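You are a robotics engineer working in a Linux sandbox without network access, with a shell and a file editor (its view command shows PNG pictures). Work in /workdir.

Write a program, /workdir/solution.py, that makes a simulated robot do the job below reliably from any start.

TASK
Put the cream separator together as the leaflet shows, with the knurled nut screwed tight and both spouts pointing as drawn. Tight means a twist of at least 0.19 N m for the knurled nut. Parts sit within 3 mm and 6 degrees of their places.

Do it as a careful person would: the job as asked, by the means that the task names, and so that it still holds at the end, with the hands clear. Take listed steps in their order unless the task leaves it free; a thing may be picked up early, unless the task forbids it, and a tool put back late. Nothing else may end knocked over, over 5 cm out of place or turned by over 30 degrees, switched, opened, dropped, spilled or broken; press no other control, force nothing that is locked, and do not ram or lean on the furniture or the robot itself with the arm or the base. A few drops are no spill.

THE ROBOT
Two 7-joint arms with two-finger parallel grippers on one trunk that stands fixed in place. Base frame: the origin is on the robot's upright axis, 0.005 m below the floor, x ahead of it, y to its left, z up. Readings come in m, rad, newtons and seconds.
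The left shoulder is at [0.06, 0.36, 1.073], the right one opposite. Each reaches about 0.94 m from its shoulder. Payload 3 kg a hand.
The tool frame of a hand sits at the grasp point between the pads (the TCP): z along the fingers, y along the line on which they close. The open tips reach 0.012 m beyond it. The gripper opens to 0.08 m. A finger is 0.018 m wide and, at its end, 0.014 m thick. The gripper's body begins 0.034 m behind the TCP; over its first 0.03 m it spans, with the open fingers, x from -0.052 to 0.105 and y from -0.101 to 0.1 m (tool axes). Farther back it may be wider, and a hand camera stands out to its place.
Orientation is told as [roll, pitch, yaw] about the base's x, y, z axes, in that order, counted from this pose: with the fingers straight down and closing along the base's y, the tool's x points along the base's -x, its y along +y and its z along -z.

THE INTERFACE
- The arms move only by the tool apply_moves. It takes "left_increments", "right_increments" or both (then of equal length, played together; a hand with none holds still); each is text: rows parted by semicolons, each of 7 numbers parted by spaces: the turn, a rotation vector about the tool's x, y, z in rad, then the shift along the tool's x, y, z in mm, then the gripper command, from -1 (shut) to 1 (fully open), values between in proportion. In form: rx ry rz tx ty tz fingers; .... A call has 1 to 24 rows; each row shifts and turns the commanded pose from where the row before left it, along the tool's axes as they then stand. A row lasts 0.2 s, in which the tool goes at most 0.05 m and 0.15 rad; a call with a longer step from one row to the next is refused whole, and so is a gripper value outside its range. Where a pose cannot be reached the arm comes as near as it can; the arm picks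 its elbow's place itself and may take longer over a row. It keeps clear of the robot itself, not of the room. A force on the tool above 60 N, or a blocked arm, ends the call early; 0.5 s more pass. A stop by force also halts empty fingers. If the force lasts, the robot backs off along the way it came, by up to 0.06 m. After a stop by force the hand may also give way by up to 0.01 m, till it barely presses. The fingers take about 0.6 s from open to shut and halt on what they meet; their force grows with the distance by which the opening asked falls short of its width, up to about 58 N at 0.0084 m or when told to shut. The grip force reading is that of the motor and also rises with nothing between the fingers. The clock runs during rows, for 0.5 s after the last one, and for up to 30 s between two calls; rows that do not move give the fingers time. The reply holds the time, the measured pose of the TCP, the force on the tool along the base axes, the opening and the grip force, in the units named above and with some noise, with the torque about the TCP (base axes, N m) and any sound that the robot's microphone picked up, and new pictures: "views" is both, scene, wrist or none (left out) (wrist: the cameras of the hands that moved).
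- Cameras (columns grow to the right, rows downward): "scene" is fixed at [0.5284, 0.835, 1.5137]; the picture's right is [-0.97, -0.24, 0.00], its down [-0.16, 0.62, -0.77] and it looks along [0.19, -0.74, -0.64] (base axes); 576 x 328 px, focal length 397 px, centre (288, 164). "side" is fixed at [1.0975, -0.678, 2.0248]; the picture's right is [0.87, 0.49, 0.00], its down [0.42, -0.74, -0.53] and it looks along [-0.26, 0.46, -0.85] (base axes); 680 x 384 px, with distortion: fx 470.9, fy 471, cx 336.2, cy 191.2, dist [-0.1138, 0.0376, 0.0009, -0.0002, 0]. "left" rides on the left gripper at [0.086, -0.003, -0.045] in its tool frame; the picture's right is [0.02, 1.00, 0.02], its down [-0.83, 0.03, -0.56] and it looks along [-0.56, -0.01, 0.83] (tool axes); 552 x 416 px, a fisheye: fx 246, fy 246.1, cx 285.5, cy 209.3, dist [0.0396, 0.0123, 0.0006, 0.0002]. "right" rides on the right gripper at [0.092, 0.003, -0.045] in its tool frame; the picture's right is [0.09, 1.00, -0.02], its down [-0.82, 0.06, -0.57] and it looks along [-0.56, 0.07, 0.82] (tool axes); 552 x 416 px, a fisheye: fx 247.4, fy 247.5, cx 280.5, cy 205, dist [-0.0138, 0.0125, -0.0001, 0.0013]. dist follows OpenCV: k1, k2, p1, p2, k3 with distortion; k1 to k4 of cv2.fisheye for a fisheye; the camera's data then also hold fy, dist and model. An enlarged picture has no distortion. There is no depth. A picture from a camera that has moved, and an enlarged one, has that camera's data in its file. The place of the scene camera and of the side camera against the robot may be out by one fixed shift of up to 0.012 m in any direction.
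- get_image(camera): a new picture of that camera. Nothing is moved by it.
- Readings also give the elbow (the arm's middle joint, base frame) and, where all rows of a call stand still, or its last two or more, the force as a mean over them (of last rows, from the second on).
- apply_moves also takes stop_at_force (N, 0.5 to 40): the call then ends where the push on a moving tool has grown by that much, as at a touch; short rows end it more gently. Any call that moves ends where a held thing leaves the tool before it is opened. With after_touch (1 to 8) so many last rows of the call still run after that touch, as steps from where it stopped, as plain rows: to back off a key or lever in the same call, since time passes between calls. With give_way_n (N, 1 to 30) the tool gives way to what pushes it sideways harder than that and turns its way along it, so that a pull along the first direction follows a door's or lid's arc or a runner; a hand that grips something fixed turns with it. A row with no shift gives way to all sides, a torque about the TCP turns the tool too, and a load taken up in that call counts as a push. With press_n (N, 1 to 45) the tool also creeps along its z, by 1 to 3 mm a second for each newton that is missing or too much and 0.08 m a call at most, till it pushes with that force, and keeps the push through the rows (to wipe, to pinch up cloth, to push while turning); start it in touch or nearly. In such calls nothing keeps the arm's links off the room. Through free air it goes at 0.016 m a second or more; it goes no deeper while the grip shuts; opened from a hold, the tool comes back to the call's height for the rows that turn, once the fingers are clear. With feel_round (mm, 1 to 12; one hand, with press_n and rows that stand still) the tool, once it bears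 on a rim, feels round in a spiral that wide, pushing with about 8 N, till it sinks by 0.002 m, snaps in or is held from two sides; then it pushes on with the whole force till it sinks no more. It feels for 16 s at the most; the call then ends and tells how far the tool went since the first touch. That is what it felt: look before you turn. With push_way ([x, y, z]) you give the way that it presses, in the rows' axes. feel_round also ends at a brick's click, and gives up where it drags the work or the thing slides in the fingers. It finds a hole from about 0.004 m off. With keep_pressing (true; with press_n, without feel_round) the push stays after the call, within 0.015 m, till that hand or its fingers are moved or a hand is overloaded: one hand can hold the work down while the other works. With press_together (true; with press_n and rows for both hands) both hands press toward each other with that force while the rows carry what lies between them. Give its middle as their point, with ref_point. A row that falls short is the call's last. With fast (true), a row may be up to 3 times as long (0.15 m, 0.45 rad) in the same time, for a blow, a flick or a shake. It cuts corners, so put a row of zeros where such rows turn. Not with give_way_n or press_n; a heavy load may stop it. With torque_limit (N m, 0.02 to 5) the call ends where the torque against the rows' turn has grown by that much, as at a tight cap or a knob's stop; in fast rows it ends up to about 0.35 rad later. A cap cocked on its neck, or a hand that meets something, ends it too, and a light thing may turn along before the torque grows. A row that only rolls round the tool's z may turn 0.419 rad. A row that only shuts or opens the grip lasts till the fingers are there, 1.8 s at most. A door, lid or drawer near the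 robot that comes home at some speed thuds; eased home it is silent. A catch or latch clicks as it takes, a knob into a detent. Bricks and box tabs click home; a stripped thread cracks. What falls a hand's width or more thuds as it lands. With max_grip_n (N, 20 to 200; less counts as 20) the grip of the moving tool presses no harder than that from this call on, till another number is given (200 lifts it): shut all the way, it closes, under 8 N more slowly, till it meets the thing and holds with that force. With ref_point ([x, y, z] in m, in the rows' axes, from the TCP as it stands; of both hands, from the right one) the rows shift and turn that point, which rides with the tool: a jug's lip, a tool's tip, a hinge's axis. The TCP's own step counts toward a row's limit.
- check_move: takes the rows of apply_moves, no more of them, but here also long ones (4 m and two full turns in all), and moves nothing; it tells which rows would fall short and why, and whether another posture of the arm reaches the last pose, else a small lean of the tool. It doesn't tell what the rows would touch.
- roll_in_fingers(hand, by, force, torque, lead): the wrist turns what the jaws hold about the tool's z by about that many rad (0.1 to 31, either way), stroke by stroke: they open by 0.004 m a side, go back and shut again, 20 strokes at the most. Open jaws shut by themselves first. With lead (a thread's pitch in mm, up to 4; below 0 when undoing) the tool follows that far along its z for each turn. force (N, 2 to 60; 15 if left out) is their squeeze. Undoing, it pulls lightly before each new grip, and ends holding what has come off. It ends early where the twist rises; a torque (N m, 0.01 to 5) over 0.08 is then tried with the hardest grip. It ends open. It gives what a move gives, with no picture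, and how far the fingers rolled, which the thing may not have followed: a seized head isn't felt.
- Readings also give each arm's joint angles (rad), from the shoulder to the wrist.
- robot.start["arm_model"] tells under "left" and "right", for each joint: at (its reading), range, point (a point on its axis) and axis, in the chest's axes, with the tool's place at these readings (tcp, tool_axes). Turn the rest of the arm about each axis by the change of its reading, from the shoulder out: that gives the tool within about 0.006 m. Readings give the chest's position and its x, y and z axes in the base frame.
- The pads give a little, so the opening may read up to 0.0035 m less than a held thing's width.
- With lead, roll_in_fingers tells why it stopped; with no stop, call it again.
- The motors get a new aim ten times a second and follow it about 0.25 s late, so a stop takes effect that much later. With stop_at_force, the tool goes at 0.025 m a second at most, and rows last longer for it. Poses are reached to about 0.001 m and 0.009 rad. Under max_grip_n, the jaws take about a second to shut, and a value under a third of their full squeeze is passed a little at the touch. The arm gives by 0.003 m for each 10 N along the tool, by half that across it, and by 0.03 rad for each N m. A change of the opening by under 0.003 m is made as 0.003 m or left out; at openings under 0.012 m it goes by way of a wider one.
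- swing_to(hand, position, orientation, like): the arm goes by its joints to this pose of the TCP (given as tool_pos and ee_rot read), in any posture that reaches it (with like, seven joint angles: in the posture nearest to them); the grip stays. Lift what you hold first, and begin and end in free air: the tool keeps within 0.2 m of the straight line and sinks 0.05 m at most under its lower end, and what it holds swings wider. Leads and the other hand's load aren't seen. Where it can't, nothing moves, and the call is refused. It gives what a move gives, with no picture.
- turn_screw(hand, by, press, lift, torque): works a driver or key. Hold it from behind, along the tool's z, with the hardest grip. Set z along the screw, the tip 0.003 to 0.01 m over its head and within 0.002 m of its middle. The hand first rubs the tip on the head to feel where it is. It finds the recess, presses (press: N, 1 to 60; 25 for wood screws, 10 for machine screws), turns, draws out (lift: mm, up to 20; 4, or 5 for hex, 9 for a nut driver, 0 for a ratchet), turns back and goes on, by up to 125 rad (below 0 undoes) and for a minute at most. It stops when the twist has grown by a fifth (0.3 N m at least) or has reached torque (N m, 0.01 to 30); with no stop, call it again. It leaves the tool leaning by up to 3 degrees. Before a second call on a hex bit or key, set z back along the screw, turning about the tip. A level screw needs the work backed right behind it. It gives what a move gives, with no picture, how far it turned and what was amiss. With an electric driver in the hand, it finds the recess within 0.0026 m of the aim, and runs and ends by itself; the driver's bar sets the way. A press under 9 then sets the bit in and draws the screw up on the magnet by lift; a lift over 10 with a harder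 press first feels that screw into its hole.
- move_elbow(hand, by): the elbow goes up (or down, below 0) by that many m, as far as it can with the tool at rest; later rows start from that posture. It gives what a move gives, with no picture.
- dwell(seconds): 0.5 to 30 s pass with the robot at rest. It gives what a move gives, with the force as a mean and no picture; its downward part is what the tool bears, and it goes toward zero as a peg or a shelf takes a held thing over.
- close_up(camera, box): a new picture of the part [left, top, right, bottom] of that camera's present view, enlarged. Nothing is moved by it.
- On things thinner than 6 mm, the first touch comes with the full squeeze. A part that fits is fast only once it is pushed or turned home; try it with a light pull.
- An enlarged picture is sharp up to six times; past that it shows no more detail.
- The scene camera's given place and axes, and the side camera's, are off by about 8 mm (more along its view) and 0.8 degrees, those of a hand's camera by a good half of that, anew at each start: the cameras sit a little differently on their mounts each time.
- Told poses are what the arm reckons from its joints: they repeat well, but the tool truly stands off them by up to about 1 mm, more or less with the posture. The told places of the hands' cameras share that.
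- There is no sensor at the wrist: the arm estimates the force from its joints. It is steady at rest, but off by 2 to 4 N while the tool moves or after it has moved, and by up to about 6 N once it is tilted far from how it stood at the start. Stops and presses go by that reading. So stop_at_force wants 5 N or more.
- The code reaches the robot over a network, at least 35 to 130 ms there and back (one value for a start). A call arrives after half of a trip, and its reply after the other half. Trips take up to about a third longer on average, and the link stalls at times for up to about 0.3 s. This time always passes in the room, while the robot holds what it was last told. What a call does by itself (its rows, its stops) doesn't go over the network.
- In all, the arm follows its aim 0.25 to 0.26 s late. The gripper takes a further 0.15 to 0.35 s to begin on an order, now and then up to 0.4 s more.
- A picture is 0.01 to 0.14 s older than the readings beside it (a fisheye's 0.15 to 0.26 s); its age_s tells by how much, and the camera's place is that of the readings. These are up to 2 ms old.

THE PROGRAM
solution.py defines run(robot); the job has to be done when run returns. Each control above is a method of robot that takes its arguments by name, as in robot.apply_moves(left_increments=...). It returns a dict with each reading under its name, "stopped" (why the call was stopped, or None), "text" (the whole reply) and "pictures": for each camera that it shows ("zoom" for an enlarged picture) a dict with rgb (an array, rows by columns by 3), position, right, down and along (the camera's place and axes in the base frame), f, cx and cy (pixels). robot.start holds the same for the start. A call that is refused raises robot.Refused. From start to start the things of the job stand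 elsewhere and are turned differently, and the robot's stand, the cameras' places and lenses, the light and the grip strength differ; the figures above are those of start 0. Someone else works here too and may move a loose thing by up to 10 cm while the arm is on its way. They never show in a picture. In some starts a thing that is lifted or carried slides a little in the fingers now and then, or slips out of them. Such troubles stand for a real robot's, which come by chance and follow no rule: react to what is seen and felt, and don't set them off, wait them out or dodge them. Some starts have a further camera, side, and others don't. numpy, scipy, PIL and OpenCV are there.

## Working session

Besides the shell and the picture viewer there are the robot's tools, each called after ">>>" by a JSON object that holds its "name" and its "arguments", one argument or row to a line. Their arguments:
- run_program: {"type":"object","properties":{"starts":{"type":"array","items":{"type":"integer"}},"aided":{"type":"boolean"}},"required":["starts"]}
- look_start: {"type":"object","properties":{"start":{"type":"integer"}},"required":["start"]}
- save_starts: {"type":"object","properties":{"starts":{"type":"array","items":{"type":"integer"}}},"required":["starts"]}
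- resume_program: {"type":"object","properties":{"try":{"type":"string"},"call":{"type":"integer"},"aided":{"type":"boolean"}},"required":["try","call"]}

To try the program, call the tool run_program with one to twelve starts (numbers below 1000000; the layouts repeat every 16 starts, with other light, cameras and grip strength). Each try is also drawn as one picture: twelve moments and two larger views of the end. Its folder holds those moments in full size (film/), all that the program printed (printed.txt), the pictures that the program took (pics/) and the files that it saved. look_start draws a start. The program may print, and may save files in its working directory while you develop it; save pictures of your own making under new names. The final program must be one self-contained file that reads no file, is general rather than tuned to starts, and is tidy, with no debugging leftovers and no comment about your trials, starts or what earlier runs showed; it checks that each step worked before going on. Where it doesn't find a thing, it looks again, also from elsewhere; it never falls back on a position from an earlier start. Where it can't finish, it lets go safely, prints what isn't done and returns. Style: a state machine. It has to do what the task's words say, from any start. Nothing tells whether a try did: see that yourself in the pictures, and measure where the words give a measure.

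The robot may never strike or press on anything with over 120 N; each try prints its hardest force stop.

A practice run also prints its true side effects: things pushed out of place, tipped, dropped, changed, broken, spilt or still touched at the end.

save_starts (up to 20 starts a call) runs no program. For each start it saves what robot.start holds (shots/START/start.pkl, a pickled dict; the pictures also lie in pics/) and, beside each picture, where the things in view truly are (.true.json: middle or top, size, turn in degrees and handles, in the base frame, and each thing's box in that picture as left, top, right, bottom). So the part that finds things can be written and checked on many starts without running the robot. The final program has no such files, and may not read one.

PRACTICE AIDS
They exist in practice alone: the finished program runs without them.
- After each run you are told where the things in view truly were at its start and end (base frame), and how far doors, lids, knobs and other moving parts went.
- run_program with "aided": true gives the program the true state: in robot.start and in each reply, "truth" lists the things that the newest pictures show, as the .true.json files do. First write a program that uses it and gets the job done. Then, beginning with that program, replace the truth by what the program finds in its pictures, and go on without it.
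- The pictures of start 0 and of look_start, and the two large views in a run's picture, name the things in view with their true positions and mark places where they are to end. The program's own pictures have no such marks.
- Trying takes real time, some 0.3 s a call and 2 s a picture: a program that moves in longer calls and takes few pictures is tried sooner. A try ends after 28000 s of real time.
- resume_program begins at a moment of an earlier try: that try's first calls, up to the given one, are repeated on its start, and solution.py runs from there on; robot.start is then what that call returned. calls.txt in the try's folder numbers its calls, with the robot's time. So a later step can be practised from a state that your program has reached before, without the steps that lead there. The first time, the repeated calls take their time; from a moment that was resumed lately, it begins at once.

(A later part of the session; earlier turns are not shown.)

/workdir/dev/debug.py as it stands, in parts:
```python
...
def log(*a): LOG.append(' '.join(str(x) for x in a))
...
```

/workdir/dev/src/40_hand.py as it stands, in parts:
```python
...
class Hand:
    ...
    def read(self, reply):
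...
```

```bash
cd /workdir/dev; cat src/40_hand.py; cat debug.py; cat xdrop.py; cat lg.py; cat summ.py; cat last.sh
```

```text
# ---------------------------------------------------------------------------------------------
# Moving
# ---------------------------------------------------------------------------------------------

class Setback(Exception):
    """A step didn't work out."""


class OutOfSight(Setback):
    """The hand can't bring its camera to bear on a place."""


ARM_SPAN = 0.714                    # shoulder to wrist, just short of a stretched elbow
WRIST_BACK, WRIST_ASIDE = 0.207, 0.088      # the wrist's place, from the TCP
ARM_GIVE = 0.0003                   # for each newton, at the least
REST_POSTURE = [-0.4, -0.5, 0.0, 2.3, 0.0, 1.3, -0.4]
WIDE_OPEN = 0.08
PICTURE_AGE = 0.4                   # the arm has to stand still this long before a picture


def lean_and_yaw(tool):
    """Splits a tool pose into a turn about the upright and the lean that follows it."""
    axis = np.cross(-UP, tool[:3, 2])
    lean = unit(axis) * np.arctan2(np.linalg.norm(axis), -tool[2, 2])
    return lean, heading_of(turn(*-lean) @ tool @ FINGERS_DOWN)


def tool_pose(place, yaw=0.0, pitch=0.0):
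    return standing(place, yaw) @ turn(y=pitch) @ FINGERS_DOWN


class Hand:
    def __init__(self, robot, side):
        self.robot, self.side = robot, side
        self.outward = 1 if side == "left" else -1
        self.read(robot.start)
        self.aim, self.jaw = self.pose, WIDE_OPEN
        self.lens = robot.start["pictures"][side]
        self.told_mount = self.mount = inverse(self.pose) @ camera_pose(self.lens)
        model = robot.start["arm_model"][side]
        self.shoulder = np.add(robot.start["chest position"], model["point"][0])
        self.twist_range = np.sort(np.sign(model["axis"][6][2]) * np.array(model["range"][6]))
        self.rest = tool_pose((0.42, 0.52 * self.outward, 1.17))
        self.base = None            # the separator's base, as this arm measures it

    def read(self, reply):
        self.reply = reply
        self.pose = shift(*reply[f"{self.side}_tool_pos"])
        self.pose[:3, :3] = Rotation.from_euler("xyz", reply[f"{self.side}_ee_rot"]).as_matrix()
        self.pose = self.pose @ FINGERS_DOWN
        self.opening = reply[f"{self.side}_opening"]
        self.force = np.array(reply[f"{self.side}_wrist_force"])
        self.squeezing = self.opening > 0.0007 and reply[f"{self.side}_grip_force"] > 8
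        self.wound_up = abs(reply[f"{self.side}_joint angles"][2]) > 0.9
        return reply

    def bearing(self, place):
        return np.arctan2(place[1] - self.shoulder[1], place[0] - self.shoulder[0])

    def twist(self, tool):
        """About how far the last joint is turned at a pose."""
        middle = self.twist_range.mean()
        return middle + wrapped(lean_and_yaw(tool)[1] - self.bearing(place_of(tool)) - middle)

    def spare_reach(self, tool):
        x, y, z = apply(inverse(tool), self.shoulder)
        return ARM_SPAN - np.hypot(np.hypot(x, y) - WRIST_ASIDE, z + WRIST_BACK)

    def drawn_in(self, tool):
        """The pose, shifted toward the shoulder if the arm is too short for it."""
        short = 1.2 * min(0.0, self.spare_reach(tool))
        return shift(*apply(turn(z=self.bearing(place_of(tool))), (short, 0, 0))) @ tool

    def strain(self, tool):
        """0 for an easy pose, rising toward the arm's limits, and infinite beyond them."""
        reach = self.spare_reach(tool)
        twist = np.ptp(self.twist_range) / 2 - abs(self.twist(tool) - self.twist_range.mean()) - 0.2
        if reach < 0 or twist < 0:
            return np.inf
        return max(0, 1 - reach / 0.02) ** 2 + 0.5 * max(0, 1 - twist / 0.3)

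    def way_to(self, goal):
        """Poses from here to the goal, turning the way that the last joint allows."""
        ends = [np.r_[place_of(tool), lean_and_yaw(tool)[0],
                      self.twist(tool) + self.bearing(place_of(tool))] for tool in (self.aim, goal)]
        change = ends[1] - ends[0]
        count = int(max(np.linalg.norm(change[:2]) / 0.025, np.linalg.norm(change[3:]) / 0.12)) + 2
        return [shift(*at[:3]) @ turn(*at[3:6]) @ turn(z=at[6]) @ FINGERS_DOWN
                for at in np.linspace(*ends, count)]

    def move(self, *goals, pace=0.045, spin=0.14, **options):
        """Goes through the poses in straight lines. Tells whether it did so without a stop."""
        poses = [self.aim]
        for goal in goals:
            start, step = poses[-1], inverse(poses[-1]) @ goal
            count = int(max(np.linalg.norm(place_of(step)) / pace,
                            np.linalg.norm(turn_of(step)) / spin)) + 1
            poses += [between(start, goal, (i + 1) / count) for i in range(count)]
        for first in range(0, len(poses) - 1, 24):
            leg = poses[first:first + 25]
            rows = [[*turn_of(step), *place_of(step) / MM, 2 * self.jaw / WIDE_OPEN - 1]
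                    for step in (inverse(a) @ b for a, b in zip(leg, leg[1:]))]
            text = "; ".join(" ".join(f"{value:.5f}" for value in row) for row in rows)
            self.read(self.robot.apply_moves(**{f"{self.side}_increments": text}, **options))
            if self.reply["stopped"] or "out of reach" in self.reply["text"]:
                self.aim = self.nearest_on(leg)
                return False
            self.aim = leg[-1]
        return True

    def unwind(self):
        """Long travel turns the first and third joints against each other; this turns them back."""
        self.read(self.robot.swing_to(hand=self.side, position=place_of(self.rest).tolist(),
                                      orientation=[0.0, 0.0, 0.0], like=REST_POSTURE))
        self.aim = self.pose if self.reply["stopped"] else self.rest

    def nearest_on(self, poses):
        """Where along the poses a stopped move has left the commanded pose."""
        def gap(pose):
            miss = inverse(pose) @ self.pose
            return np.hypot(np.linalg.norm(place_of(miss)), 0.1 * np.linalg.norm(turn_of(miss)))

        nearest = min((between(a, b, share) for a, b in zip(poses, poses[1:])
                       for share in np.linspace(0, 1, 21)), key=gap)
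        return nearest if gap(nearest) < 0.004 else self.pose

    def settle(self, goal, point=(0, 0, 0), within=0.35 * MM, side=None):
        """Moves in free air till a point of the tool is where the goal pose has it.

        The joints stick in very short moves, so each try takes a run-up from above and aside.
        """
        if side is None:
            side = apply(turn(z=self.bearing(place_of(goal))), (0, 1, 0))
        run_up = shift(*0.004 * (side + UP)) @ goal
        for share in (1.0, 0.7, 0.7, 0.7, 0.0):
            if not self.move(run_up, run_up, goal, pace=0.02) and self.reply["stopped"]:
                raise Setback(f"the {self.side} arm was stopped on its way")
            error = apply(self.pose, point) - apply(goal, point)
            twist = turn_of(self.pose @ inverse(goal))
            twist *= abs(twist) > 0.007
            if np.linalg.norm(error * (1, 1, 0.5)) < within and not twist.any():
                break
            self.aim = nudged(self.aim, share * np.r_[error, twist], apply(goal, point))

    def feel_to(self, goal, force=6.0, pace=0.004):
        """Goes to the goal gently. Tells whether it got there without touching anything."""
        return self.move(goal, pace=pace, stop_at_force=force)

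    def feel_round(self):
        """Presses down lightly and goes round in a small spiral, till the held part sinks."""
        down = (self.aim[:3, :3].T @ -UP).tolist()
        self.move(*[self.aim] * 8, press_n=10, push_way=down, feel_round=3)
        self.ease()

    def push_down(self, force, most):
        """Pushes in short steps, till the force is reached or the tool has sunk by the most."""
        lowest = self.pose[2, 3] - most
        for _ in range(40):
            moved = self.move(shift(z=-0.002) @ self.aim)
            if not moved or self.force[2] > force or self.pose[2, 3] < lowest:
                break
        self.ease()

    def ease(self):
        """Takes a downward push off without lifting the tool."""
        for _ in range(6):
            if self.force[2] > 4:
                self.move(shift(z=ARM_GIVE * self.force[2]) @ self.aim)
        self.aim = self.pose

    def coax(self, point, place):
        """Edges a point of the tool sideways till it is over the place, or till it is resisted."""
        for _ in range(8):
            miss = (place - apply(self.pose, point))[:2]
            if np.linalg.norm(miss) < 0.5 * MM or np.linalg.norm(self.force[:2]) > 10:
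                break
            self.move(shift(*0.7 * miss) @ self.aim)

    def rise(self, by):
        return self.feel_to(shift(z=by) @ self.aim, 25, 0.005)

    def set_jaw(self, opening, **options):
        self.jaw = float(np.clip(opening, 0, WIDE_OPEN))
        self.move(self.aim, **options)

    def viewpoint(self, target, distance, yaw, pitch, aside):
        """The tool pose from which the camera has the target that far ahead and aside."""
        tool = tool_pose((0, 0, 0), yaw, pitch)
        return shift(*(target - apply(tool @ self.mount, (aside, 0, distance)))) @ tool

    def look(self, target=None, radius=None):
        """A picture: the whole view, or an enlarged one of a ball round the target."""
        time.sleep(PICTURE_AGE)
        if target is None:
            picture = self.robot.get_image(camera=self.side)["pictures"][self.side]
        else:
            seen = apply(inverse(self.pose @ self.mount), target)
            half = max(42, self.lens["f"] * np.arctan2(radius, np.linalg.norm(seen)))
            size = np.array(self.lens["rgb"].shape[1::-1])
            centre = np.clip(lens_pixels(self.lens, seen), half, size - half)
            box = [int(edge) for edge in (*(centre - half), *(centre + half))]
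            picture = self.robot.close_up(camera=self.side, box=box)["pictures"]["zoom"]
        tool = camera_pose(picture) @ inverse(self.told_mount)
        return View(picture, tool, self.mount, self.opening)

    def hull(self, opening, spacing=(0.015, 0.012, 0.04)):
        """Points on the underside and the sides of the hand, in the tool frame."""
        camera = place_of(self.told_mount)
        boxes = finger_boxes(opening) + [
            ((-0.032, -0.035, -0.105), (0.06, 0.035, -0.078)),
            ((-0.053, -0.017, -0.08), (-0.03, 0.017, -0.044)),
            (camera + (-0.016, -0.015, -0.035), camera + (0.026, 0.015, 0.004)),
            ((-0.06, -0.09, -0.2), (0.06, 0.09, -0.105))]
        return np.vstack([grid(*map(np.linspace, low, high, (np.subtract(high, low) // spacing).astype(int) + 2))
                          for low, high in boxes])

    def forearm(self, tool):
        """Points under the wrist and the forearm, in the base frame."""
        toward = unit(apply(inverse(tool), self.shoulder) * (1, 1, 0))
        wrist = apply(tool, toward * WRIST_ASIDE - UP * WRIST_BACK)
        frame = standing(wrist, self.bearing(wrist)) @ turn(y=0.2)
        return apply(frame, grid(np.arange(-0.2, 0.05, 0.04), (-0.07, 0, 0.07), (-0.06,)))

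    def room(self, tool, opening, obstacles):
        """The arm's least gap to the obstacles; the fingertips may come right down on one."""
        hull = np.minimum(self.hull(opening), (1, 1, TIP - 0.008))
        return clearance(np.vstack([apply(tool, hull), self.forearm(tool)]), obstacles)


def columns(body):
    """Upright columns that cover a body, as rows of x, y, radius and the height of the top."""
    shape = body.shape
    if tilt_of(body.pose) > 0.3:
        return [[*body.middle[:2], body.extent, body.top]]
    spots = [(0, r, z) for r, z in shape.profile
             if not any(r2 >= r and z2 >= z and (r2, z2) != (r, z) for r2, z2 in shape.profile)]
    for low, high in shape.boxes:
        top = high[2] if shape is PLUG else high[2] + 10
        spots += [(x, high[1] + 2, top) for x in np.linspace(low[0] + 6, high[0] - 6, 5)]
    return [[*apply(body.drawing, (x, 0, z))[:2], r * body.size, apply(body.drawing, (x, 0, z))[2]]
            for x, r, z in spots]


def gaps(points, obstacles):
    """For each point and column: how far the point is beside it, and how far above it."""
    beside = np.hypot(points[:, None, 0] - obstacles[:, 0], points[:, None, 1] - obstacles[:, 1])
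    return beside - obstacles[:, 2], points[:, None, 2] - obstacles[:, 3]


def clearance(points, obstacles):
    return np.maximum(*gaps(points, obstacles)).min()




# ======================= development layer =======================
import pickle, time, traceback
np.set_printoptions(suppress=True, precision=1, linewidth=200)
LOG = []; JOINTS = []
def log(*a): LOG.append(' '.join(str(x) for x in a))
class Spy:
    def __init__(s, robot): s.r = robot; s.start = robot.start; s.Refused = robot.Refused; s.n = 0; s.truth = list(robot.start.get('truth') or []); s.last = []; s.clock = 0
    def __getattr__(s, name):
        def call(**kw):
            s.n += 1
            r = getattr(s.r, name)(**kw)
            s.clock = r.get('clock', s.clock)
            if 'left_joint angles' in r: JOINTS.append([s.n, *r['left_joint angles'], *r['right_joint angles'], *r['left_tool_pos'], *r['right_tool_pos']])
            if r.get('pictures'): s.last = r.get('truth') or []
            extra = [l for l in r['text'].split('\n') if not l.startswith(('clock', 'left_', 'right_', 'chest', 'left joints', 'right joints')) and 'of its own' not in l and 'stops so far' not in l and l.strip()]
            side = kw.get('hand') or ('left' if 'left_increments' in kw else 'right' if 'right_increments' in kw else None)
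            opts = {k: v for k, v in kw.items() if 'increments' not in k}
            if side and (extra or opts or VERBOSE):
                log('      #%d %s' % (s.n, name if name != 'apply_moves' else ''), opts, np.array(r[side + '_tool_pos']) * 1e3, 'F', r[side + '_wrist_force'], 'Tz', r[side + '_torque'][2], 'o', r[side + '_opening'], r[side + '_grip_force'],
                    ' | '.join(extra).replace('the force on the tool changed by as much as was asked; the commanded pose now lies on the row\'s line, as far along as the tool got', 'touch'))
            elif extra and name == 'dwell': log('      #%d dwell' % s.n, extra)
            return r
        return call
def desc(b): return '%s %s h%.1f t%.1f m%.2f' % (b.shape.name, place_of(b.pose) * 1e3, np.degrees(heading_of(b.pose)), np.degrees(tilt_of(b.pose)), b.match)
def true(spy, b):
    c = [t for t in spy.last if t['name'] == b.shape.name]
    if not c: return ''
    t = min(c, key=lambda t: np.linalg.norm(np.array(t['centre']) - b.middle)); C = np.array(t['centre'])
    if 'spout' in t['name']: C = C - 33.8 * b.size * np.array([np.cos(np.radians(t['yaw'])), np.sin(np.radians(t['yaw'])), b.pose[2, 0]])
    return 'TRUE-seen %s yaw %s tilt %s z %s' % ((C - b.middle) * 1e3, t.get('yaw'), t.get('tilt'), t.get('foot_top_z', t.get('top_z')))
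VIEWS = []; SNAPS = {}; CUR = {}
_look = Hand.look
def look(self, *a, **k):
    v = _look(self, *a, **k); job = CUR['job']
    v.rec = dict(n=self.robot.n, picture=dict(v.picture, rgb=None), tool=v.tool, mount=self.mount, opening=self.opening, side=self.side, state=CUR['state'], truth=self.robot.last, size=job.size, table=job.table, fits=[],
                 built=[(b.shape.name, b.pose.copy()) for b in job.built], part=job.part and (job.part.shape.name, job.part.pose.copy()), held=job.grip and job.grip.held.copy())
    VIEWS.append(v.rec); return v
Hand.look = look
_refine = refine
def refine(views, body, leeway, others=(), *a, **k):
    b = _refine(views, body, leeway, others, *a, **k)
    for v in views:
        if hasattr(v, 'rec'): v.rec['fits'].append((b.shape.name, b.pose.copy(), b.size, b.match, [(o.shape.name, o.pose.copy()) for o in others]))
    if not CUR.get('quiet') and CUR['state'] not in ('survey', 'find_base', 'look_for', 'measure_base') and (CUR['state'] != 'read_leaflet' or a and len(a[0]) == 4): log('    fit#%d' % CUR['job'].robot.n, len(views), desc(b), true(CUR['job'].robot, b))
    return b
_hunt = hunt
def hunt(view, body, leeway, frame, others=()):
    CUR['quiet'] = 1; b = _hunt(view, body, leeway, frame, others); CUR['quiet'] = 0
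    view.rec['fits'][-6:] = [(b.shape.name, b.pose.copy(), b.size, b.match, [(o.shape.name, o.pose.copy()) for o in others])]
    log('    fit#%d' % CUR['job'].robot.n, 1, desc(b), true(CUR['job'].robot, b)); return b
_locate = locate
def locate(views, guesses, others=()):
    CUR['quiet'] = 1; b = _locate(views, guesses, others); CUR['quiet'] = 0
    for v in views: v.rec['fits'] = [(b.shape.name, b.pose.copy(), b.size, b.match, [])]
    log('    locate#%d' % CUR['job'].robot.n, len(guesses), 'first %.2f' % guesses[0].match, desc(b), true(CUR['job'].robot, b)); return b
_cal = calibrate
def calibrate(sightings, mount, base):
    m, b, e = _cal(sightings, mount, base)
    log('    cal', place_of(inverse(mount) @ m) * 1e3, turn_of(inverse(mount) @ m) * 1e3, place_of(b.pose) * 1e3, 's %.4f err %.2f' % (b.size * 1e3, e), np.array([100 * x.match for _, x in sightings], int)); return m, b, e
ALL = {s.name: s for s in globals().copy().values() if isinstance(s, Shape)}
class P(pickle.Pickler):
    def persistent_id(s, o):
        if isinstance(o, Shape): return ('shape', o.name)
        if isinstance(o, Step): return ('step', STEPS.index(o))
        if isinstance(o, Spy): return ('spy', 0)
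        if isinstance(o, np.ndarray) and o.size > 50000: return ('arr', o.shape)
def run(robot):
    import io, base64
    spy = Spy(robot); t0 = time.time()
    if RESUME:
        class U(pickle.Unpickler):
            def persistent_load(s, k): return ALL[k[1]] if k[0] == 'shape' else STEPS[k[1]] if k[0] == 'step' else spy if k[0] == 'spy' else np.zeros(k[1], np.uint8) if k[0] == 'arr' else globals()[k[1]]
        job, name, spy.n = U(io.BytesIO(base64.b64decode(RESUME))).load()
    else:
        job = Assembly(spy); name = None
        T = {t['name']: t for t in spy.truth}
        if 'drying board' in T: log('true scale %.3f table %.3f' % (T['drying board']['size'][0] / .3, T['drying board']['foot_top_z'][0]))
    CUR['job'] = job; CUR['name'] = name
    adv = Assembly.advance
    class P2(P):
        def persistent_id(s, o): return ('cls', o.__name__) if isinstance(o, type) and globals().get(o.__name__) is o else P.persistent_id(s, o)
    def dump(self, name):
        f = io.BytesIO(); P2(f).dump((self, name, spy.n)); SNAPS.setdefault(spy.n, f.getvalue())
    CUR['dump'] = dump
    def advance(self, state):
        CUR['state'] = state.__name__
        if SKIP and state.__name__ == 'choose': self.todo = [s for s in self.todo if s.shape not in eval(SKIP)]
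        dump(self, state.__name__)
        if STOP and eval(STOP, globals(), dict(job=self, state=state.__name__, done=len(STEPS) - len(self.todo))): return None
        log('@%d t%.0f r%.0f %s %s %s' % (spy.n, spy.clock, time.time() - t0, state.__name__, self.todo[0].shape.name if self.todo else '', self.hand.side))
        nxt = adv(self, state)
        if state.__name__ == 'read_leaflet': log('    drawn', np.degrees(list(self.drawn.values())))
        if state.__name__ == 'look_for' and self.part: log('    ', desc(self.part), true(spy, self.part))
        if state.__name__ == 'survey':
            spy.last, keep = spy.truth, spy.last
            for b in self.loose: log('    ', desc(b), true(spy, b))
        if state.__name__ == 'find_base' and self.built: log('    ', desc(self.built[0]), self.size)
        if state.__name__ == 'measure_base': log('    heading %.1f' % np.degrees(self.heading))
        if state.__name__ == 'choose' and self.grip and self.todo and self.part and nxt == self.approach:
            g = self.grip; l, y = lean_and_yaw(g.tool)
            log('    grip', self.part.shape.name, g.hand.side, 'yaw %.0f lean %.2f reach %.3f room %.3f' % (np.degrees(y), np.linalg.norm(l), g.hand.spare_reach(g.tool), g.hand.room(g.tool, g.opening, self.obstacles(self.part)[1:])))
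        if state.__name__ == 'take': CUR['held'] = self.grip.held.copy()
        if state.__name__ == 'line_up' and 'held' in CUR:
            log('    in hand: shift', (place_of(self.grip.held) - place_of(CUR['held'])) * 1e3, 'turn', np.degrees(turn_of(self.grip.held @ inverse(CUR['held']))))
        return nxt
    Assembly.advance = advance
    import builtins
    globals()['print'] = lambda *a, **k: (log('PRINT', *a), builtins.print(*a, **k))
    try:
        if 'experiment' in globals(): CUR['state'] = 'exp'; experiment(job, spy)
        elif name:
            state = getattr(job, name)
            while state: state = job.advance(state)
        else: job.run()
    except Exception: log(traceback.format_exc()); builtins.print(traceback.format_exc()[-700:])
    builtins.print('done %d, real %.0f s' % (len(STEPS) - len(job.todo), time.time() - t0))
    open('log.txt', 'w').write('\n'.join(LOG) + '\n'); pickle.dump(VIEWS, open('views.pkl', 'wb')); pickle.dump(SNAPS, open('snaps.pkl', 'wb')); pickle.dump(JOINTS, open('joints.pkl', 'wb'))

MOST_SETBACKS = 6
def experiment(job, spy):
    rng = np.random.default_rng(int(abs(spy.start['right_tool_pos'][0]) * 1e4))
    dropped = CUR.setdefault('dropped', set())
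    if RESUME: dropped.add(job.todo[0])
    _move = Hand.move
    def move(self, *goals, **k):
        if CUR['state'] == 'carry' and job.step not in dropped and job.part.shape is job.step.shape and job.step.shape in DROPS and len(goals) > 3:
            dropped.add(job.step); n = int(rng.integers(1, max(2, min(9, len(goals) - 3))))
            _move(self, *goals[:n]); self.jaw = min(0.08, job.grip.hold.width * job.size + 0.002)
            _move(self, *goals[n:n + 2], max_grip_n=200); _move(self, self.aim, self.aim); self.set_jaw(0)
            log('PRINT DROP', job.step.shape.name, n, place_of(self.pose) * 1e3, self.opening)
            return False
        return _move(self, *goals, **k)
    Hand.move = move
    state = getattr(job, CUR.get('name') or 'find_base')
    while state:
        if state == job.finish and job.todo:
            s = job.step.shape; print('FAIL', s.name, '@%d' % spy.n)
            if job.holding or s in (MILK, CREAM, CHAMBER, TANK, PLUG): return
            gone = {BOWL: (BOWL, RING, DISC, TOP_DISC, HOOD, NUT), DISC: (DISC, TOP_DISC), HOOD: (HOOD, NUT)}.get(s, (s,))
            job.todo = [t for t in job.todo if t.shape not in gone]; job.part, job.setbacks, job.failed_grips = None, 0, []
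            state = job.choose
        state = job.advance(state)
DROPS = (BOWL, RING, DISC, TOP_DISC, HOOD, NUT, MILK, CREAM, CHAMBER, FLOAT, TANK, PLUG)
"""lg.py RUN FROM_PATTERN [lines] : condensed log"""
import sys,re
L=open(f'/workdir/runs/{sys.argv[1]}/log.txt').read().split('\n')
i=next((i for i,l in enumerate(L) if re.search(sys.argv[2],l)),0); out=[]
for l in L[i:]:
    l=re.sub(r' +',' ',l).replace("{'stop_at_force': 6.0}",'feel').replace("{'stop_at_force': 8}",'feel8').replace("{'max_grip_n': 200}",'jaw').replace('TRUE-seen','T')
    l=re.sub(r", 'push_way': \[[^]]*\]",'',l).replace("{'stop_at_force': 6}",'feel').replace("{'stop_at_force': 25}",'rise').replace("{'max_grip_n': 40}",'jaw40')
    l=re.sub(r'stopped in row \d+ \(\w+ hand\): ','',l)
    m=re.match(r' fit(#\d+) \d ([a-z ]+).* m(-?[\d.]+)',l)
    if m and out and out[-1][0]==m.group(1,2):
        if float(m[3])>=out[-1][1] or ' 2 ' in l[:14]: out[-1]=(m.group(1,2),float(m[3]),l)
        continue
    out.append((m.group(1,2) if m else None,float(m[3]) if m else 0,l))
for o in out[:int(sys.argv[3]) if len(sys.argv)>3 else 60]: print(o[2][:200])
import json,glob,pickle
for s in range(16):
    T={}
    for f in glob.glob(f'shots/{s}/pics/*.true.json'):
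        for t in json.load(open(f))['things']:
            T[(t['name'],tuple(t.get('centre',t.get('top',[]))))]=t
    d=pickle.load(open(f'shots/{s}/start.pkl','rb'))
    print('== start',s,d['left_tool_pos'],d['right_tool_pos'],list(d['pictures']), [ (p['rgb'].shape, p['f'], p.get('model')) for p in d['pictures'].values()])
    for k in sorted(T):
        t=T[k]; print('  ',t['name'],t.get('centre'),t.get('size'),t.get('yaw'),t.get('tilt'),t.get('foot_top_z',t.get('top_z')))
#!/bin/bash
# last.sh N idx cols size : tail of newest log and montage
d=$(ls -d /workdir/runs/* | tail -1); echo $d; tail -n ${1:-30} $d/log.txt | cut -c1-${W:-210}
[ -n "$2" ] && python3 /workdir/dev/mont.py $(basename $d | cut -d_ -f1) "$2" ${3:-3} ${4:-420}
exit 0
```

```bash
cd /workdir/dev; cat > t21.py <<'E'
import glob,re,collections,sys
M=collections.defaultdict(list)
for f in sorted(glob.glob('/workdir/runs/0*/log.txt')):
    if int(f.split('/')[3][:3])<int(sys.argv[1]): continue
    L=open(f).read().split('\n'); st=None; last=None
    for l in L:
        if l.startswith('@'):
            s=l.split()[3]
            if st=='check' and s=='choose' and last and l.split()[4:-1]!=cur or (st=='check' and s=='choose' and last and cur==['disc']): M[' '.join(cur)].append((last,f.split('/')[3]))
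            st=s; cur=l.split()[4:-1]; last=None
        m=re.match(r'\s+fit#\d+ \d .* m(-?[\d.]+)',l)
        if m: last=float(m[1])
for k,v in M.items():
    v.sort(); print(k,len(v),v[:4],v[len(v)//2][0])
E
python3 t21.py 44; cat src/30_vision.py
```

```text
bowl bottom 23 [(0.74, '047_start34'), (0.75, '052_start42'), (0.76, '051_start29'), (0.76, '052_start34')] 0.8
rubber ring 20 [(0.34, '052_start30'), (0.47, '047_start27'), (0.49, '047_start33'), (0.5, '052_start40')] 0.65
cone disc 21 [(0.25, '054_start44'), (0.65, '047_start35'), (0.66, '052_start30'), (0.66, '052_start40')] 0.79
top disc 20 [(0.34, '054_start44'), (0.58, '047_start28'), (0.63, '052_start34'), (0.64, '052_start30')] 0.71
bowl hood 19 [(0.48, '047_start28'), (0.49, '047_start32'), (0.49, '047_start37'), (0.52, '052_start41')] 0.84
knurled nut 19 [(0.33, '052_start31'), (0.34, '047_start28'), (0.41, '047_start27'), (0.45, '047_start34')] 0.5
milk spout 23 [(0.72, '052_start30'), (0.73, '047_start32'), (0.73, '054_start45'), (0.74, '047_start34')] 0.76
cream spout 22 [(0.74, '047_start27'), (0.74, '047_start34'), (0.74, '052_start34'), (0.75, '052_start31')] 0.81
float chamber 21 [(0.72, '052_start42'), (0.78, '052_start30'), (0.79, '047_start27'), (0.79, '054_start45')] 0.82
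float 18 [(0.39, '047_start28'), (0.4, '047_start32'), (0.41, '052_start30'), (0.41, '052_start38')] 0.7
milk tank 19 [(0.6, '051_start29'), (0.63, '052_start38'), (0.67, '047_start28'), (0.67, '052_start34')] 0.7
tap plug 17 [(0.61, '052_start30'), (0.66, '047_start32'), (0.66, '052_start40'), (0.7, '047_start37')] 0.76
# ---------------------------------------------------------------------------------------------
# Seeing
# ---------------------------------------------------------------------------------------------

def sample(image, pixels):
    """The image's values at pixel places of any array shape; zero outside it."""
    flat = pixels.reshape(-1, 2)
    padded = np.zeros((-(-max(len(flat), 1) // 512) * 512, 2), np.float32)
    padded[:len(flat)] = flat
    values = cv2.remap(image, padded.reshape(-1, 512, 2), None, cv2.INTER_LINEAR)
    values = values.reshape(len(padded), -1)
    return values[:len(flat)].reshape(*pixels.shape[:-1], values.shape[1])


def camera_pose(picture):
    pose = shift(*picture["position"])
    axes = np.stack([picture["right"], picture["down"], picture["along"]], 1)
    pose[:3, :3] = Rotation.from_matrix(axes).as_matrix()
    return pose


def lens_pixels(lens, points):
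    """Where points, given in the camera's frame, show in its picture."""
    x, y, z = points[..., 0], points[..., 1], points[..., 2]
    if lens.get("model") == "fisheye":
        off_axis = np.hypot(x, y) + 1e-9
        angle = np.arctan2(off_axis, z)
        gain = angle * np.polyval([*lens["dist"][::-1], 1.0], angle ** 2) / off_axis
    else:
        gain = 1 / np.maximum(z, 1e-3)
    return np.stack([lens["cx"] - 0.5 + lens["f"] * gain * x,
                     lens["cy"] - 0.5 + lens.get("fy", lens["f"]) * gain * y], -1)


class View:
    """A hand camera's picture, with the poses of the camera (eye) and the tool."""

    def __init__(self, picture, tool, mount, opening):
        self.picture, self.tool, self.eye = picture, tool, tool @ mount
        self.gripper = finger_boxes(opening)
        self.blurred = {}

    @cached_property
    def gradient(self):
        image = cv2.GaussianBlur(np.sqrt(self.picture["rgb"].astype(np.float32) + 4), (0, 0), 1.1)
        return cv2.Sobel(image, -1, 1, 0) / 8, cv2.Sobel(image, -1, 0, 1) / 8

    @cached_property
    def grain(self):
        """The gradient below which an edge can't be told from noise."""
        across, down = self.gradient
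        strength = np.sqrt((across ** 2 + down ** 2).sum(2))
        return 2.6 * np.quantile(np.append(strength[strength > 1e-3], 0.02), 0.35)

    @cached_property
    def edge_map(self):
        """Thinned edges, as the cosine and sine of twice their normal's angle."""
        across, down = self.gradient
        xx, xy, yy = (across ** 2).sum(2), (across * down).sum(2), (down ** 2).sum(2)
        spread = np.hypot(xx - yy, 2 * xy) + 1e-9
        strength = np.sqrt((xx + yy + spread) / 2)
        angle = np.arctan2(2 * xy, xx - yy) / 2
        here = np.dstack(np.indices(strength.shape)[::-1])
        normal = np.dstack([np.cos(angle), np.sin(angle)])
        ridge = ((strength >= sample(strength, here + normal)[..., 0])
                 & (strength > sample(strength, here - normal)[..., 0]))
        weight = ridge * strength ** 4 / (strength ** 4 + self.grain ** 4) / spread
        return np.dstack([weight * (xx - yy), weight * 2 * xy]).astype(np.float32)

    @cached_property
    def tones(self):
        return np.log(cv2.GaussianBlur(self.picture["rgb"].astype(np.float32), (0, 0), 1.0) + 6)

    @cached_property
    def colours(self):
        red, green, blue = self.tones.transpose(2, 0, 1)
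        masks = {"red": red - green > 0.45,
                 "blue": (blue - red > 0.4) & (blue - green > 0.15),
                 "yellow": (green - blue > 0.4) & (abs(red - green - 0.28) < 0.33)}
        plain = ~(masks["red"] | masks["blue"] | masks["yellow"])
        greenness = green - (red + blue) / 2
        table = np.quantile(np.append(greenness[plain], 0), 0.8)
        masks["grey"] = plain & (greenness < table - 0.08)
        return {name: mask.astype(np.float32) for name, mask in masks.items()}

    def pixels(self, points):
        return lens_pixels(self.picture, apply(inverse(self.eye), points))

    def pixel_size(self, point):
        """The length that one pixel covers at a point."""
        ends = self.pixels(np.array([point, point + MM * self.eye[:3, 0]]))
        return MM / np.linalg.norm(ends[1] - ends[0])

    def shows(self, points):
        """Which points lie in the picture and aren't behind the gripper."""
        pixels = self.pixels(points)
        seen = ((pixels > 3) & (pixels < np.array(self.picture["rgb"].shape[1::-1]) - 4)).all(1)
        eye = place_of(inverse(self.tool) @ self.eye)
        rays = apply(inverse(self.tool), points) - eye + 1e-9
        for low, high in self.gripper:
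            ends = np.stack([(low - eye - MM / 2) / rays, (high - eye + MM / 2) / rays])
            enters, leaves = ends.min(0).max(1), ends.max(0).min(1)
            seen &= ~((enters < leaves) & (enters < 1) & (leaves > 0))
        return seen

    def project_edges(self, points, tangents):
        pixels = self.pixels(points)
        along = unit(self.pixels(points + 1e-4 * tangents) - pixels)
        return pixels, np.stack([-along[..., 1], along[..., 0]], -1)

    def agreement(self, pixels, normals, blur):
        """About 1 where the picture has an edge with that normal, about 0 elsewhere."""
        if blur not in self.blurred:
            self.blurred[blur] = cv2.GaussianBlur(self.edge_map, (0, 0), blur) * blur * 2.5
        found = sample(self.blurred[blur], pixels)
        x, y = normals[..., 0], normals[..., 1]
        return np.minimum(found[..., 0] * (x * x - y * y) + found[..., 1] * 2 * x * y, 1.0)

    def nearest_edges(self, pixels, normals, window):
        """Looks for an edge along each normal; gives whether there is one, and where."""
        offsets = steps(window + 0.5, 0.5)
        probes = pixels[:, None] + offsets[:, None] * normals[:, None]
        across, down = (sample(image, probes) for image in self.gradient)
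        strength = np.linalg.norm(across * normals[:, None, :1] + down * normals[:, None, 1:], axis=2)
        whole = np.sqrt((across ** 2 + down ** 2).sum(2))[:, 1:-1]
        before, at, after = strength[:, :-2], strength[:, 1:-1], strength[:, 2:]
        peak = (at >= before) & (at > after) & (at > 0.7 * self.grain) & (at > 0.85 * whole)
        worth = peak * np.sqrt(at) * np.exp(-(offsets[1:-1] / window) ** 2)
        best = np.arange(len(pixels)), worth.argmax(1)
        fine = 0.25 * (before - after)[best] / np.minimum((before - 2 * at + after)[best], -1e-9)
        return worth[best] > 0, pixels + normals * (offsets[best[1] + 1] + fine)[:, None]


def outline(view, body, others=()):
    """The body's edges that the view should show, as points and tangents in the base frame."""
    shape, eye = body.shape, place_of(view.eye)
    samples = shape.samples
    if shape.holds and tilt_of(body.pose) > 0.5:
        samples = np.vstack([samples, *shape.underside, *shape.contour(apply(inverse(body.drawing), eye))])
    points = apply(body.drawing, samples[:, :3])
    tangents = samples[:, 3:6] @ body.pose[:3, :3].T
    bulge = unit(np.cross(tangents, eye - points)) * samples[:, 6:] * body.size
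    rounded = samples[:, 6] > 0
    points = np.vstack([points + bulge, (points - bulge)[rounded]])
    tangents = np.vstack([tangents, tangents[rounded]])
    seen = view.shows(points)
    for blocker in (body, *others):
        seen[seen] = ~blocker.hides(points[seen], eye)
    return points[seen], tangents[seen]


def rate(view, points, tangents, blur):
    """How well each of many outlines matches the picture."""
    scores = view.agreement(*view.project_edges(points, tangents), max(1, round(blur)))
    return scores.sum(1) / max(points.shape[1], 20)


def search(view, guesses, span, others=(), axes=np.eye(3)):
    """The best match among the guessed bodies, each shifted by up to span along two axes."""
    pixel = view.pixel_size(guesses[0].middle)
    step = max(span / 14, 1.5 * pixel)
    best = guesses[0].at(guesses[0].pose, -1.0)
    for body in guesses:
        points, tangents = outline(view, body, others)
        moved = np.zeros(3)
        for reach, stride, skip in ((span, step, 2), (2 * step, max(step / 4, pixel), 1)):
            shifts = moved + grid(steps(reach, stride), steps(reach, stride)) @ axes.T
            ratings = rate(view, points[::skip] + shifts[:, None], tangents[::skip],
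                           0.7 * stride / pixel)
            moved = shifts[ratings.argmax()]
        if ratings.max() > best.match:
            best = body.at(shift(*moved) @ body.pose, ratings.max())
    return best


def pair_edges(view, body, window, others=()):
    """Points of the body's drawing with the edge pixels found for them, and the edges' normals."""
    points, tangents = outline(view, body, others)
    pixels, normals = view.project_edges(points, tangents)
    found, pixels = view.nearest_edges(pixels, normals, window)
    return apply(inverse(body.drawing), points[found]), pixels[found], normals[found]


def misfit(view, eye, body, pairs):
    points, pixels, normals = pairs
    shown = lens_pixels(view.picture, apply(inverse(eye) @ body.drawing, points))
    return ((shown - pixels) * normals).sum(1)


def solve(errors, values, leeway, tolerances=(2.0, 1.0, 0.7)):
    """Robust least squares on errors in pixels; each value is expected within its leeway of 0."""
    leeway = np.asarray(leeway, float)
    free = np.flatnonzero(leeway)
    values = np.array(values, float)
    for tolerance in tolerances:
        now = errors(values)
        slopes = np.stack([(errors(values + 1e-6 * np.eye(len(values))[i]) - now) / 1e-6
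                           for i in free], 1) * leeway[free]
        weights = 0.3 / (1 + (now / tolerance) ** 2)
        normal = slopes.T @ (slopes * weights[:, None]) + np.eye(len(free))
        pull = slopes.T @ (now * weights) + values[free] / leeway[free]
        values[free] -= np.linalg.solve(normal, pull) * leeway[free]
    return values


def match_of(views, body, others=()):
    scores = np.concatenate([view.agreement(*view.project_edges(*outline(view, body, others)), 1)
                             for view in views])
    return scores.sum() / max(len(scores), 25)


def refine(views, body, leeway, others=(), windows=(4, 2.5, 2), frame=None):
    """Fits a body's pose to the views; leeway limits its shift and turn along the frame's axes."""
    def posed(values):
        return body.at(moved_in(shift(*body.middle) if frame is None else frame, body.pose, values))

    def errors(values):
        return np.concatenate([misfit(view, view.eye, posed(values), pairs)
                               for view, pairs in zip(views, paired)])

    leeway = np.array(leeway, float)
    leeway[5] *= body.shape.period > 0 or leeway[3] > 0
    change = np.zeros(6)
    for window in windows:
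        paired = [pair_edges(view, posed(change), window, others) for view in views]
        change = solve(errors, change, leeway)
    return body.at(posed(change).pose, match_of(views, posed(change), others))


def swarm(view, body, leeway, frame, others, draws):
    """The best few of many random poses round the body's, drawn ever more narrowly."""
    points, tangents = outline(view, body, others)
    points, tangents = apply(inverse(frame), points[::2]), tangents[::2] @ frame[:3, :3]
    moves = np.zeros((1, 6))
    for spread, blur, keep in ((1.2, 1.2, 40), (0.4, 0.8, 20), (0.15, 0.5, 10), (0.06, 0.3, 5)):
        count = 4000 // len(moves)
        scatter = draws.laplace(size=(len(moves), count, 6)) * np.linspace(0, 1, count)[:, None] ** 0.3
        moves = (moves[:, None] + spread * scatter * leeway).reshape(-1, 6)
        turns = Rotation.from_rotvec(-moves[:, 3:]).as_matrix()
        ratings = rate(view, apply(frame, points @ turns + moves[:, None, :3]),
                       tangents @ turns @ frame[:3, :3].T, blur * MM / view.pixel_size(body.middle))
        ranking = np.argsort(0.005 * abs(moves / leeway).sum(1) - ratings)
        if count < len(moves):
            ranking = ranking[np.sort(np.unique(ranking // count, return_index=True)[1])]
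        moves = moves[ranking[:keep]]
    return [body.at(moved_in(frame, body.pose, move)) for move in moves]


def hunt(view, body, leeway, frame, others=()):
    """Finds a body that may be shifted and turned any way, by about leeway in the frame."""
    draws = np.random.default_rng(0)
    for widening in (1, 2, 1):
        guesses = [body] + swarm(view, body, np.multiply(leeway, widening), frame, others, draws)
        body = best_of([refine([view], guess, leeway, others, (3, 2), frame) for guess in guesses], -1)
        if body.match > 0.7:
            break
    return body


HELD_ACROSS = (0.0012, 0.0003, 0.0025, 0.01, 0.08, 0.01)
HELD_BY_WALL = (0.0015, 0.0005, 0.002, 0.025, 0.05, 0.06)
NEAR_ITS_SEAT = (0.0025, 0.0025, 0.003, 0.05, 0.05, 0.08)
ON_ITS_LEVEL = (0.01, 0.01, 0, 0, 0, 0.1)
UPRIGHT = (0.01, 0.01, 0.01, 0, 0, 0.1)
ANY_WAY = (0.01, 0.01, 0.01, 0.15, 0.15, 0.15)


def on_level(view, body, level):
    """The body moved along the line of sight till its foot is at that height."""
    sight = body.middle - place_of(view.eye)
    return body.at(shift(*sight * (level - body.pose[2, 3]) / sight[2]) @ body.pose, body.match)


def best_of(bodies, least):
    """The body that matches best, or None where none matches that well."""
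    return max((body for body in bodies if body.match > least), key=lambda body: body.match, default=None)


def stands_free(body, others, shifts=np.zeros((1, 3))):
    """At which of the shifts the body isn't in the very place of another one."""
    free = np.ones(len(shifts), bool)
    for other in others:
        offsets = body.middle + shifts - other.middle
        free &= np.hypot(offsets[:, 0], offsets[:, 1]) > 0.9 * max(body.radius, other.radius)
    return free


def colour_share(view, body, shifts):
    """How much of the body's face has its colour, at each of many shifts."""
    face = circle(*body.shape.face)[:, :3]
    face = apply(body.drawing, face[::len(face) // 8])
    return sample(view.colours[body.shape.colour], view.pixels(face + shifts[:, None])).mean((1, 2))


def has_its_colour(view, body):
    """Bare metal passes in any case, as it mirrors what is round it."""
    return body.shape.colour == "grey" or colour_share(view, body, np.zeros((1, 3)))[0] > 0.25


def spun(body, angles):
    return [body.at(body.pose @ turn(z=angle)) for angle in angles]


def upright(body):
    """The ways in which a standing body may be turned, as far as they look different."""
    return spun(body, np.arange(0, np.pi, 0.2) if body.shape is PLUG else [0.0])


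def tumbled(body, step=0.26):
    """The body turned about its middle to lie every way."""
    most = np.pi / 2 if body.shape in (RING, NUT) else np.pi    # these two have like faces
    to_foot = shift(z=-body.shape.height * body.size / 2)
    return [body.at(standing(body.middle, way) @ turn(x=tilt) @ to_foot)
            for tilt in np.linspace(0, most, round(most / step) + 1)
            for way in np.linspace(0, 2 * np.pi, int(2 * np.pi * np.sin(tilt) / step) + 1, False)]


def candidates(view, guesses, span, count, others=(), leeway=ON_ITS_LEVEL):
    """The places within span of the guessed bodies where the picture looks most like one."""
    step = 2.5 * view.pixel_size(guesses[0].middle)
    shifts = grid(steps(span, step), steps(span, step))
    cells = np.floor(shifts[:, :2] / 0.12) @ [1, 1000]
    ratings = np.zeros((len(guesses), len(shifts)), np.float32)
    for row, guess in enumerate(guesses):
        coloured = (colour_share(view, guess, shifts) > 0.55) & stands_free(guess, others, shifts)
        for cell in np.unique(cells[coloured]):
            inside = coloured & (cells == cell)
            centre = shifts[inside].mean(0)
            points, tangents = outline(view, guess.at(shift(*centre) @ guess.pose))
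            skip = len(points) // 70 + 1
            ratings[row, inside] = rate(view, points[::skip] + shifts[inside, None] - centre,
                                        tangents[::skip], 2)
    found = []
    while len(found) < count and ratings.max() > 0.25:
        row, column = np.unravel_index(ratings.argmax(), ratings.shape)
        ratings[:, np.linalg.norm(shifts - shifts[column], axis=1) < 0.015] = 0
        guess = guesses[row].at(shift(*shifts[column]) @ guesses[row].pose)
        guess = search(view, [guess], 3 * step, others)
        if guess.shape.period > np.pi:
            guess = best_heading([view], guess, np.pi)
        found.append(refine([view], guess, leeway, others, (2.5, 2)))
    return found


def new_things(view, before, body, known):
    """The places, on the body's level, where something of its colour has come into the picture."""
    corners = body.middle + grid((-0.1, 0.1), (-0.1, 0.1))
    then, now = (np.float32(picture.pixels(corners)) for picture in (before, view))
    stress_hue, slack = np.float32(2.5 * np.eye(3) - 0.5), np.ones((7, 7))
    old, new = before.tones @ stress_hue, view.tones @ stress_hue
    old = cv2.warpPerspective(old, cv2.getPerspectiveTransform(then, now), new.shape[1::-1],
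                              new.copy(), borderMode=cv2.BORDER_TRANSPARENT)
    old += np.median(new - old)
    change = np.maximum(new - cv2.dilate(old, slack), cv2.erode(old, slack) - new).max(2)
    mask = np.uint8((change > 0.3) * view.colours[body.shape.colour])
    for other in known:
        covered = cv2.convexHull(np.int32(view.pixels(apply(other.pose, 1.05 * other.hull))))
        cv2.fillConvexPoly(mask, covered, 0)
    mask = cv2.morphologyEx(mask, cv2.MORPH_OPEN, np.ones((3, 3)))
    count, blobs = cv2.connectedComponents(cv2.dilate(mask, slack, iterations=2))
    to_level = cv2.getPerspectiveTransform(now, np.float32(corners[:, :2]))
    places = []
    for blob in range(1, count):
        pixels = np.float32(np.argwhere(blobs * mask == blob)[:, ::-1])
        centre, radius = cv2.minEnclosingCircle(cv2.perspectiveTransform(pixels[None], to_level))
        if 0.45 < radius / body.extent < 2.2:
            places.append(np.array([*centre, body.middle[2]]))
    return places


def locate(views, guesses, others=()):
    """The best fit to two views among the guessed bodies, which may be off in any direction."""
    fits = []
    for first, second in (views, views[::-1]):
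        found = [search(first, [guess], 0.025, axes=first.eye[:3, :3]) for guess in guesses]
        for body in sorted(found, key=lambda body: -body.match)[:6]:
            body = refine([first], body, ANY_WAY, others, (8, 5, 3))
            sight = unit(body.middle - place_of(first.eye))
            axes = np.stack([sight, 0.2 * np.cross(sight, second.eye[:3, 2]), sight], 1)
            body = search(second, [body], 0.035, others, axes)
            if body.shape.period > np.pi:
                body = best_heading(views, body, np.pi)
            fits.append(refine(views, body, ANY_WAY, others, (8, 5, 3, 2)))
    return best_of(fits, -1)


def best_heading(views, body, span):
    """The body turned about its axis till what stands out of it matches best."""
    samples = body.shape.samples
    samples = samples[np.hypot(samples[:, 0], samples[:, 1]) > body.shape.radius + 1]

    def rating(guess):
        points, tangents = apply(guess.drawing, samples[:, :3]), samples[:, 3:6] @ guess.pose[:3, :3].T
        total = 0.0
        for view in views:
            pixels, normals = view.project_edges(points, tangents)
            total += view.agreement(pixels, normals, 2).mean()
            total += sample(view.colours[body.shape.colour], pixels).mean()
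        return total

    return max(spun(body, steps(span, 0.015)), key=rating)


def drawn_direction(view, plan, colour):
    """The heading of the spout of that colour in the leaflet's view from above, or None."""
    points = np.vstack([apply(turn(z=0.011 * radius), circle(radius, 0)[:, :3]) for radius in range(94, 118)])
    weights = sample(view.colours[colour], view.pixels(apply(plan.drawing, points)))[:, 0]
    x, y, _ = weights @ unit(points)
    if 0.015 < weights.mean() < 0.06 and np.hypot(x, y) > 0.98 * weights.sum():
        return np.arctan2(y, x)
    return None


def calibrate(sightings, mount, base):
    """Finds the camera's true seat on the hand, and the base's place and size with it.

    Each sighting is a view, with the base or the fingers as fitted to that view alone. Gives the
    mount, the base and the remaining error in pixels.
    """
    def model(values):
        fitted = Body(BASE, shift(*values[6:9]) @ base.pose, base.size * (1 + values[9]))
        return mount @ shift(*values[:3]) @ turn(*values[3:6]), fitted

    def errors(values):
        seat, fitted = model(values)
        return np.concatenate([
            misfit(view, view.tool @ seat, fitted if seen.shape is BASE else seen.at(view.tool), pairs)
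            for (view, seen), pairs in zip(sightings, paired)])

    paired = [pair_edges(view, seen, 2) for view, seen in sightings]
    leeway = [0.003] * 3 + [0.005] * 3 + [0.01] * 3 + [0.05]
    values = solve(errors, np.zeros(10), leeway, (50, 10, 3, 3, 2))
    return *model(values), np.median(abs(errors(values)))
```

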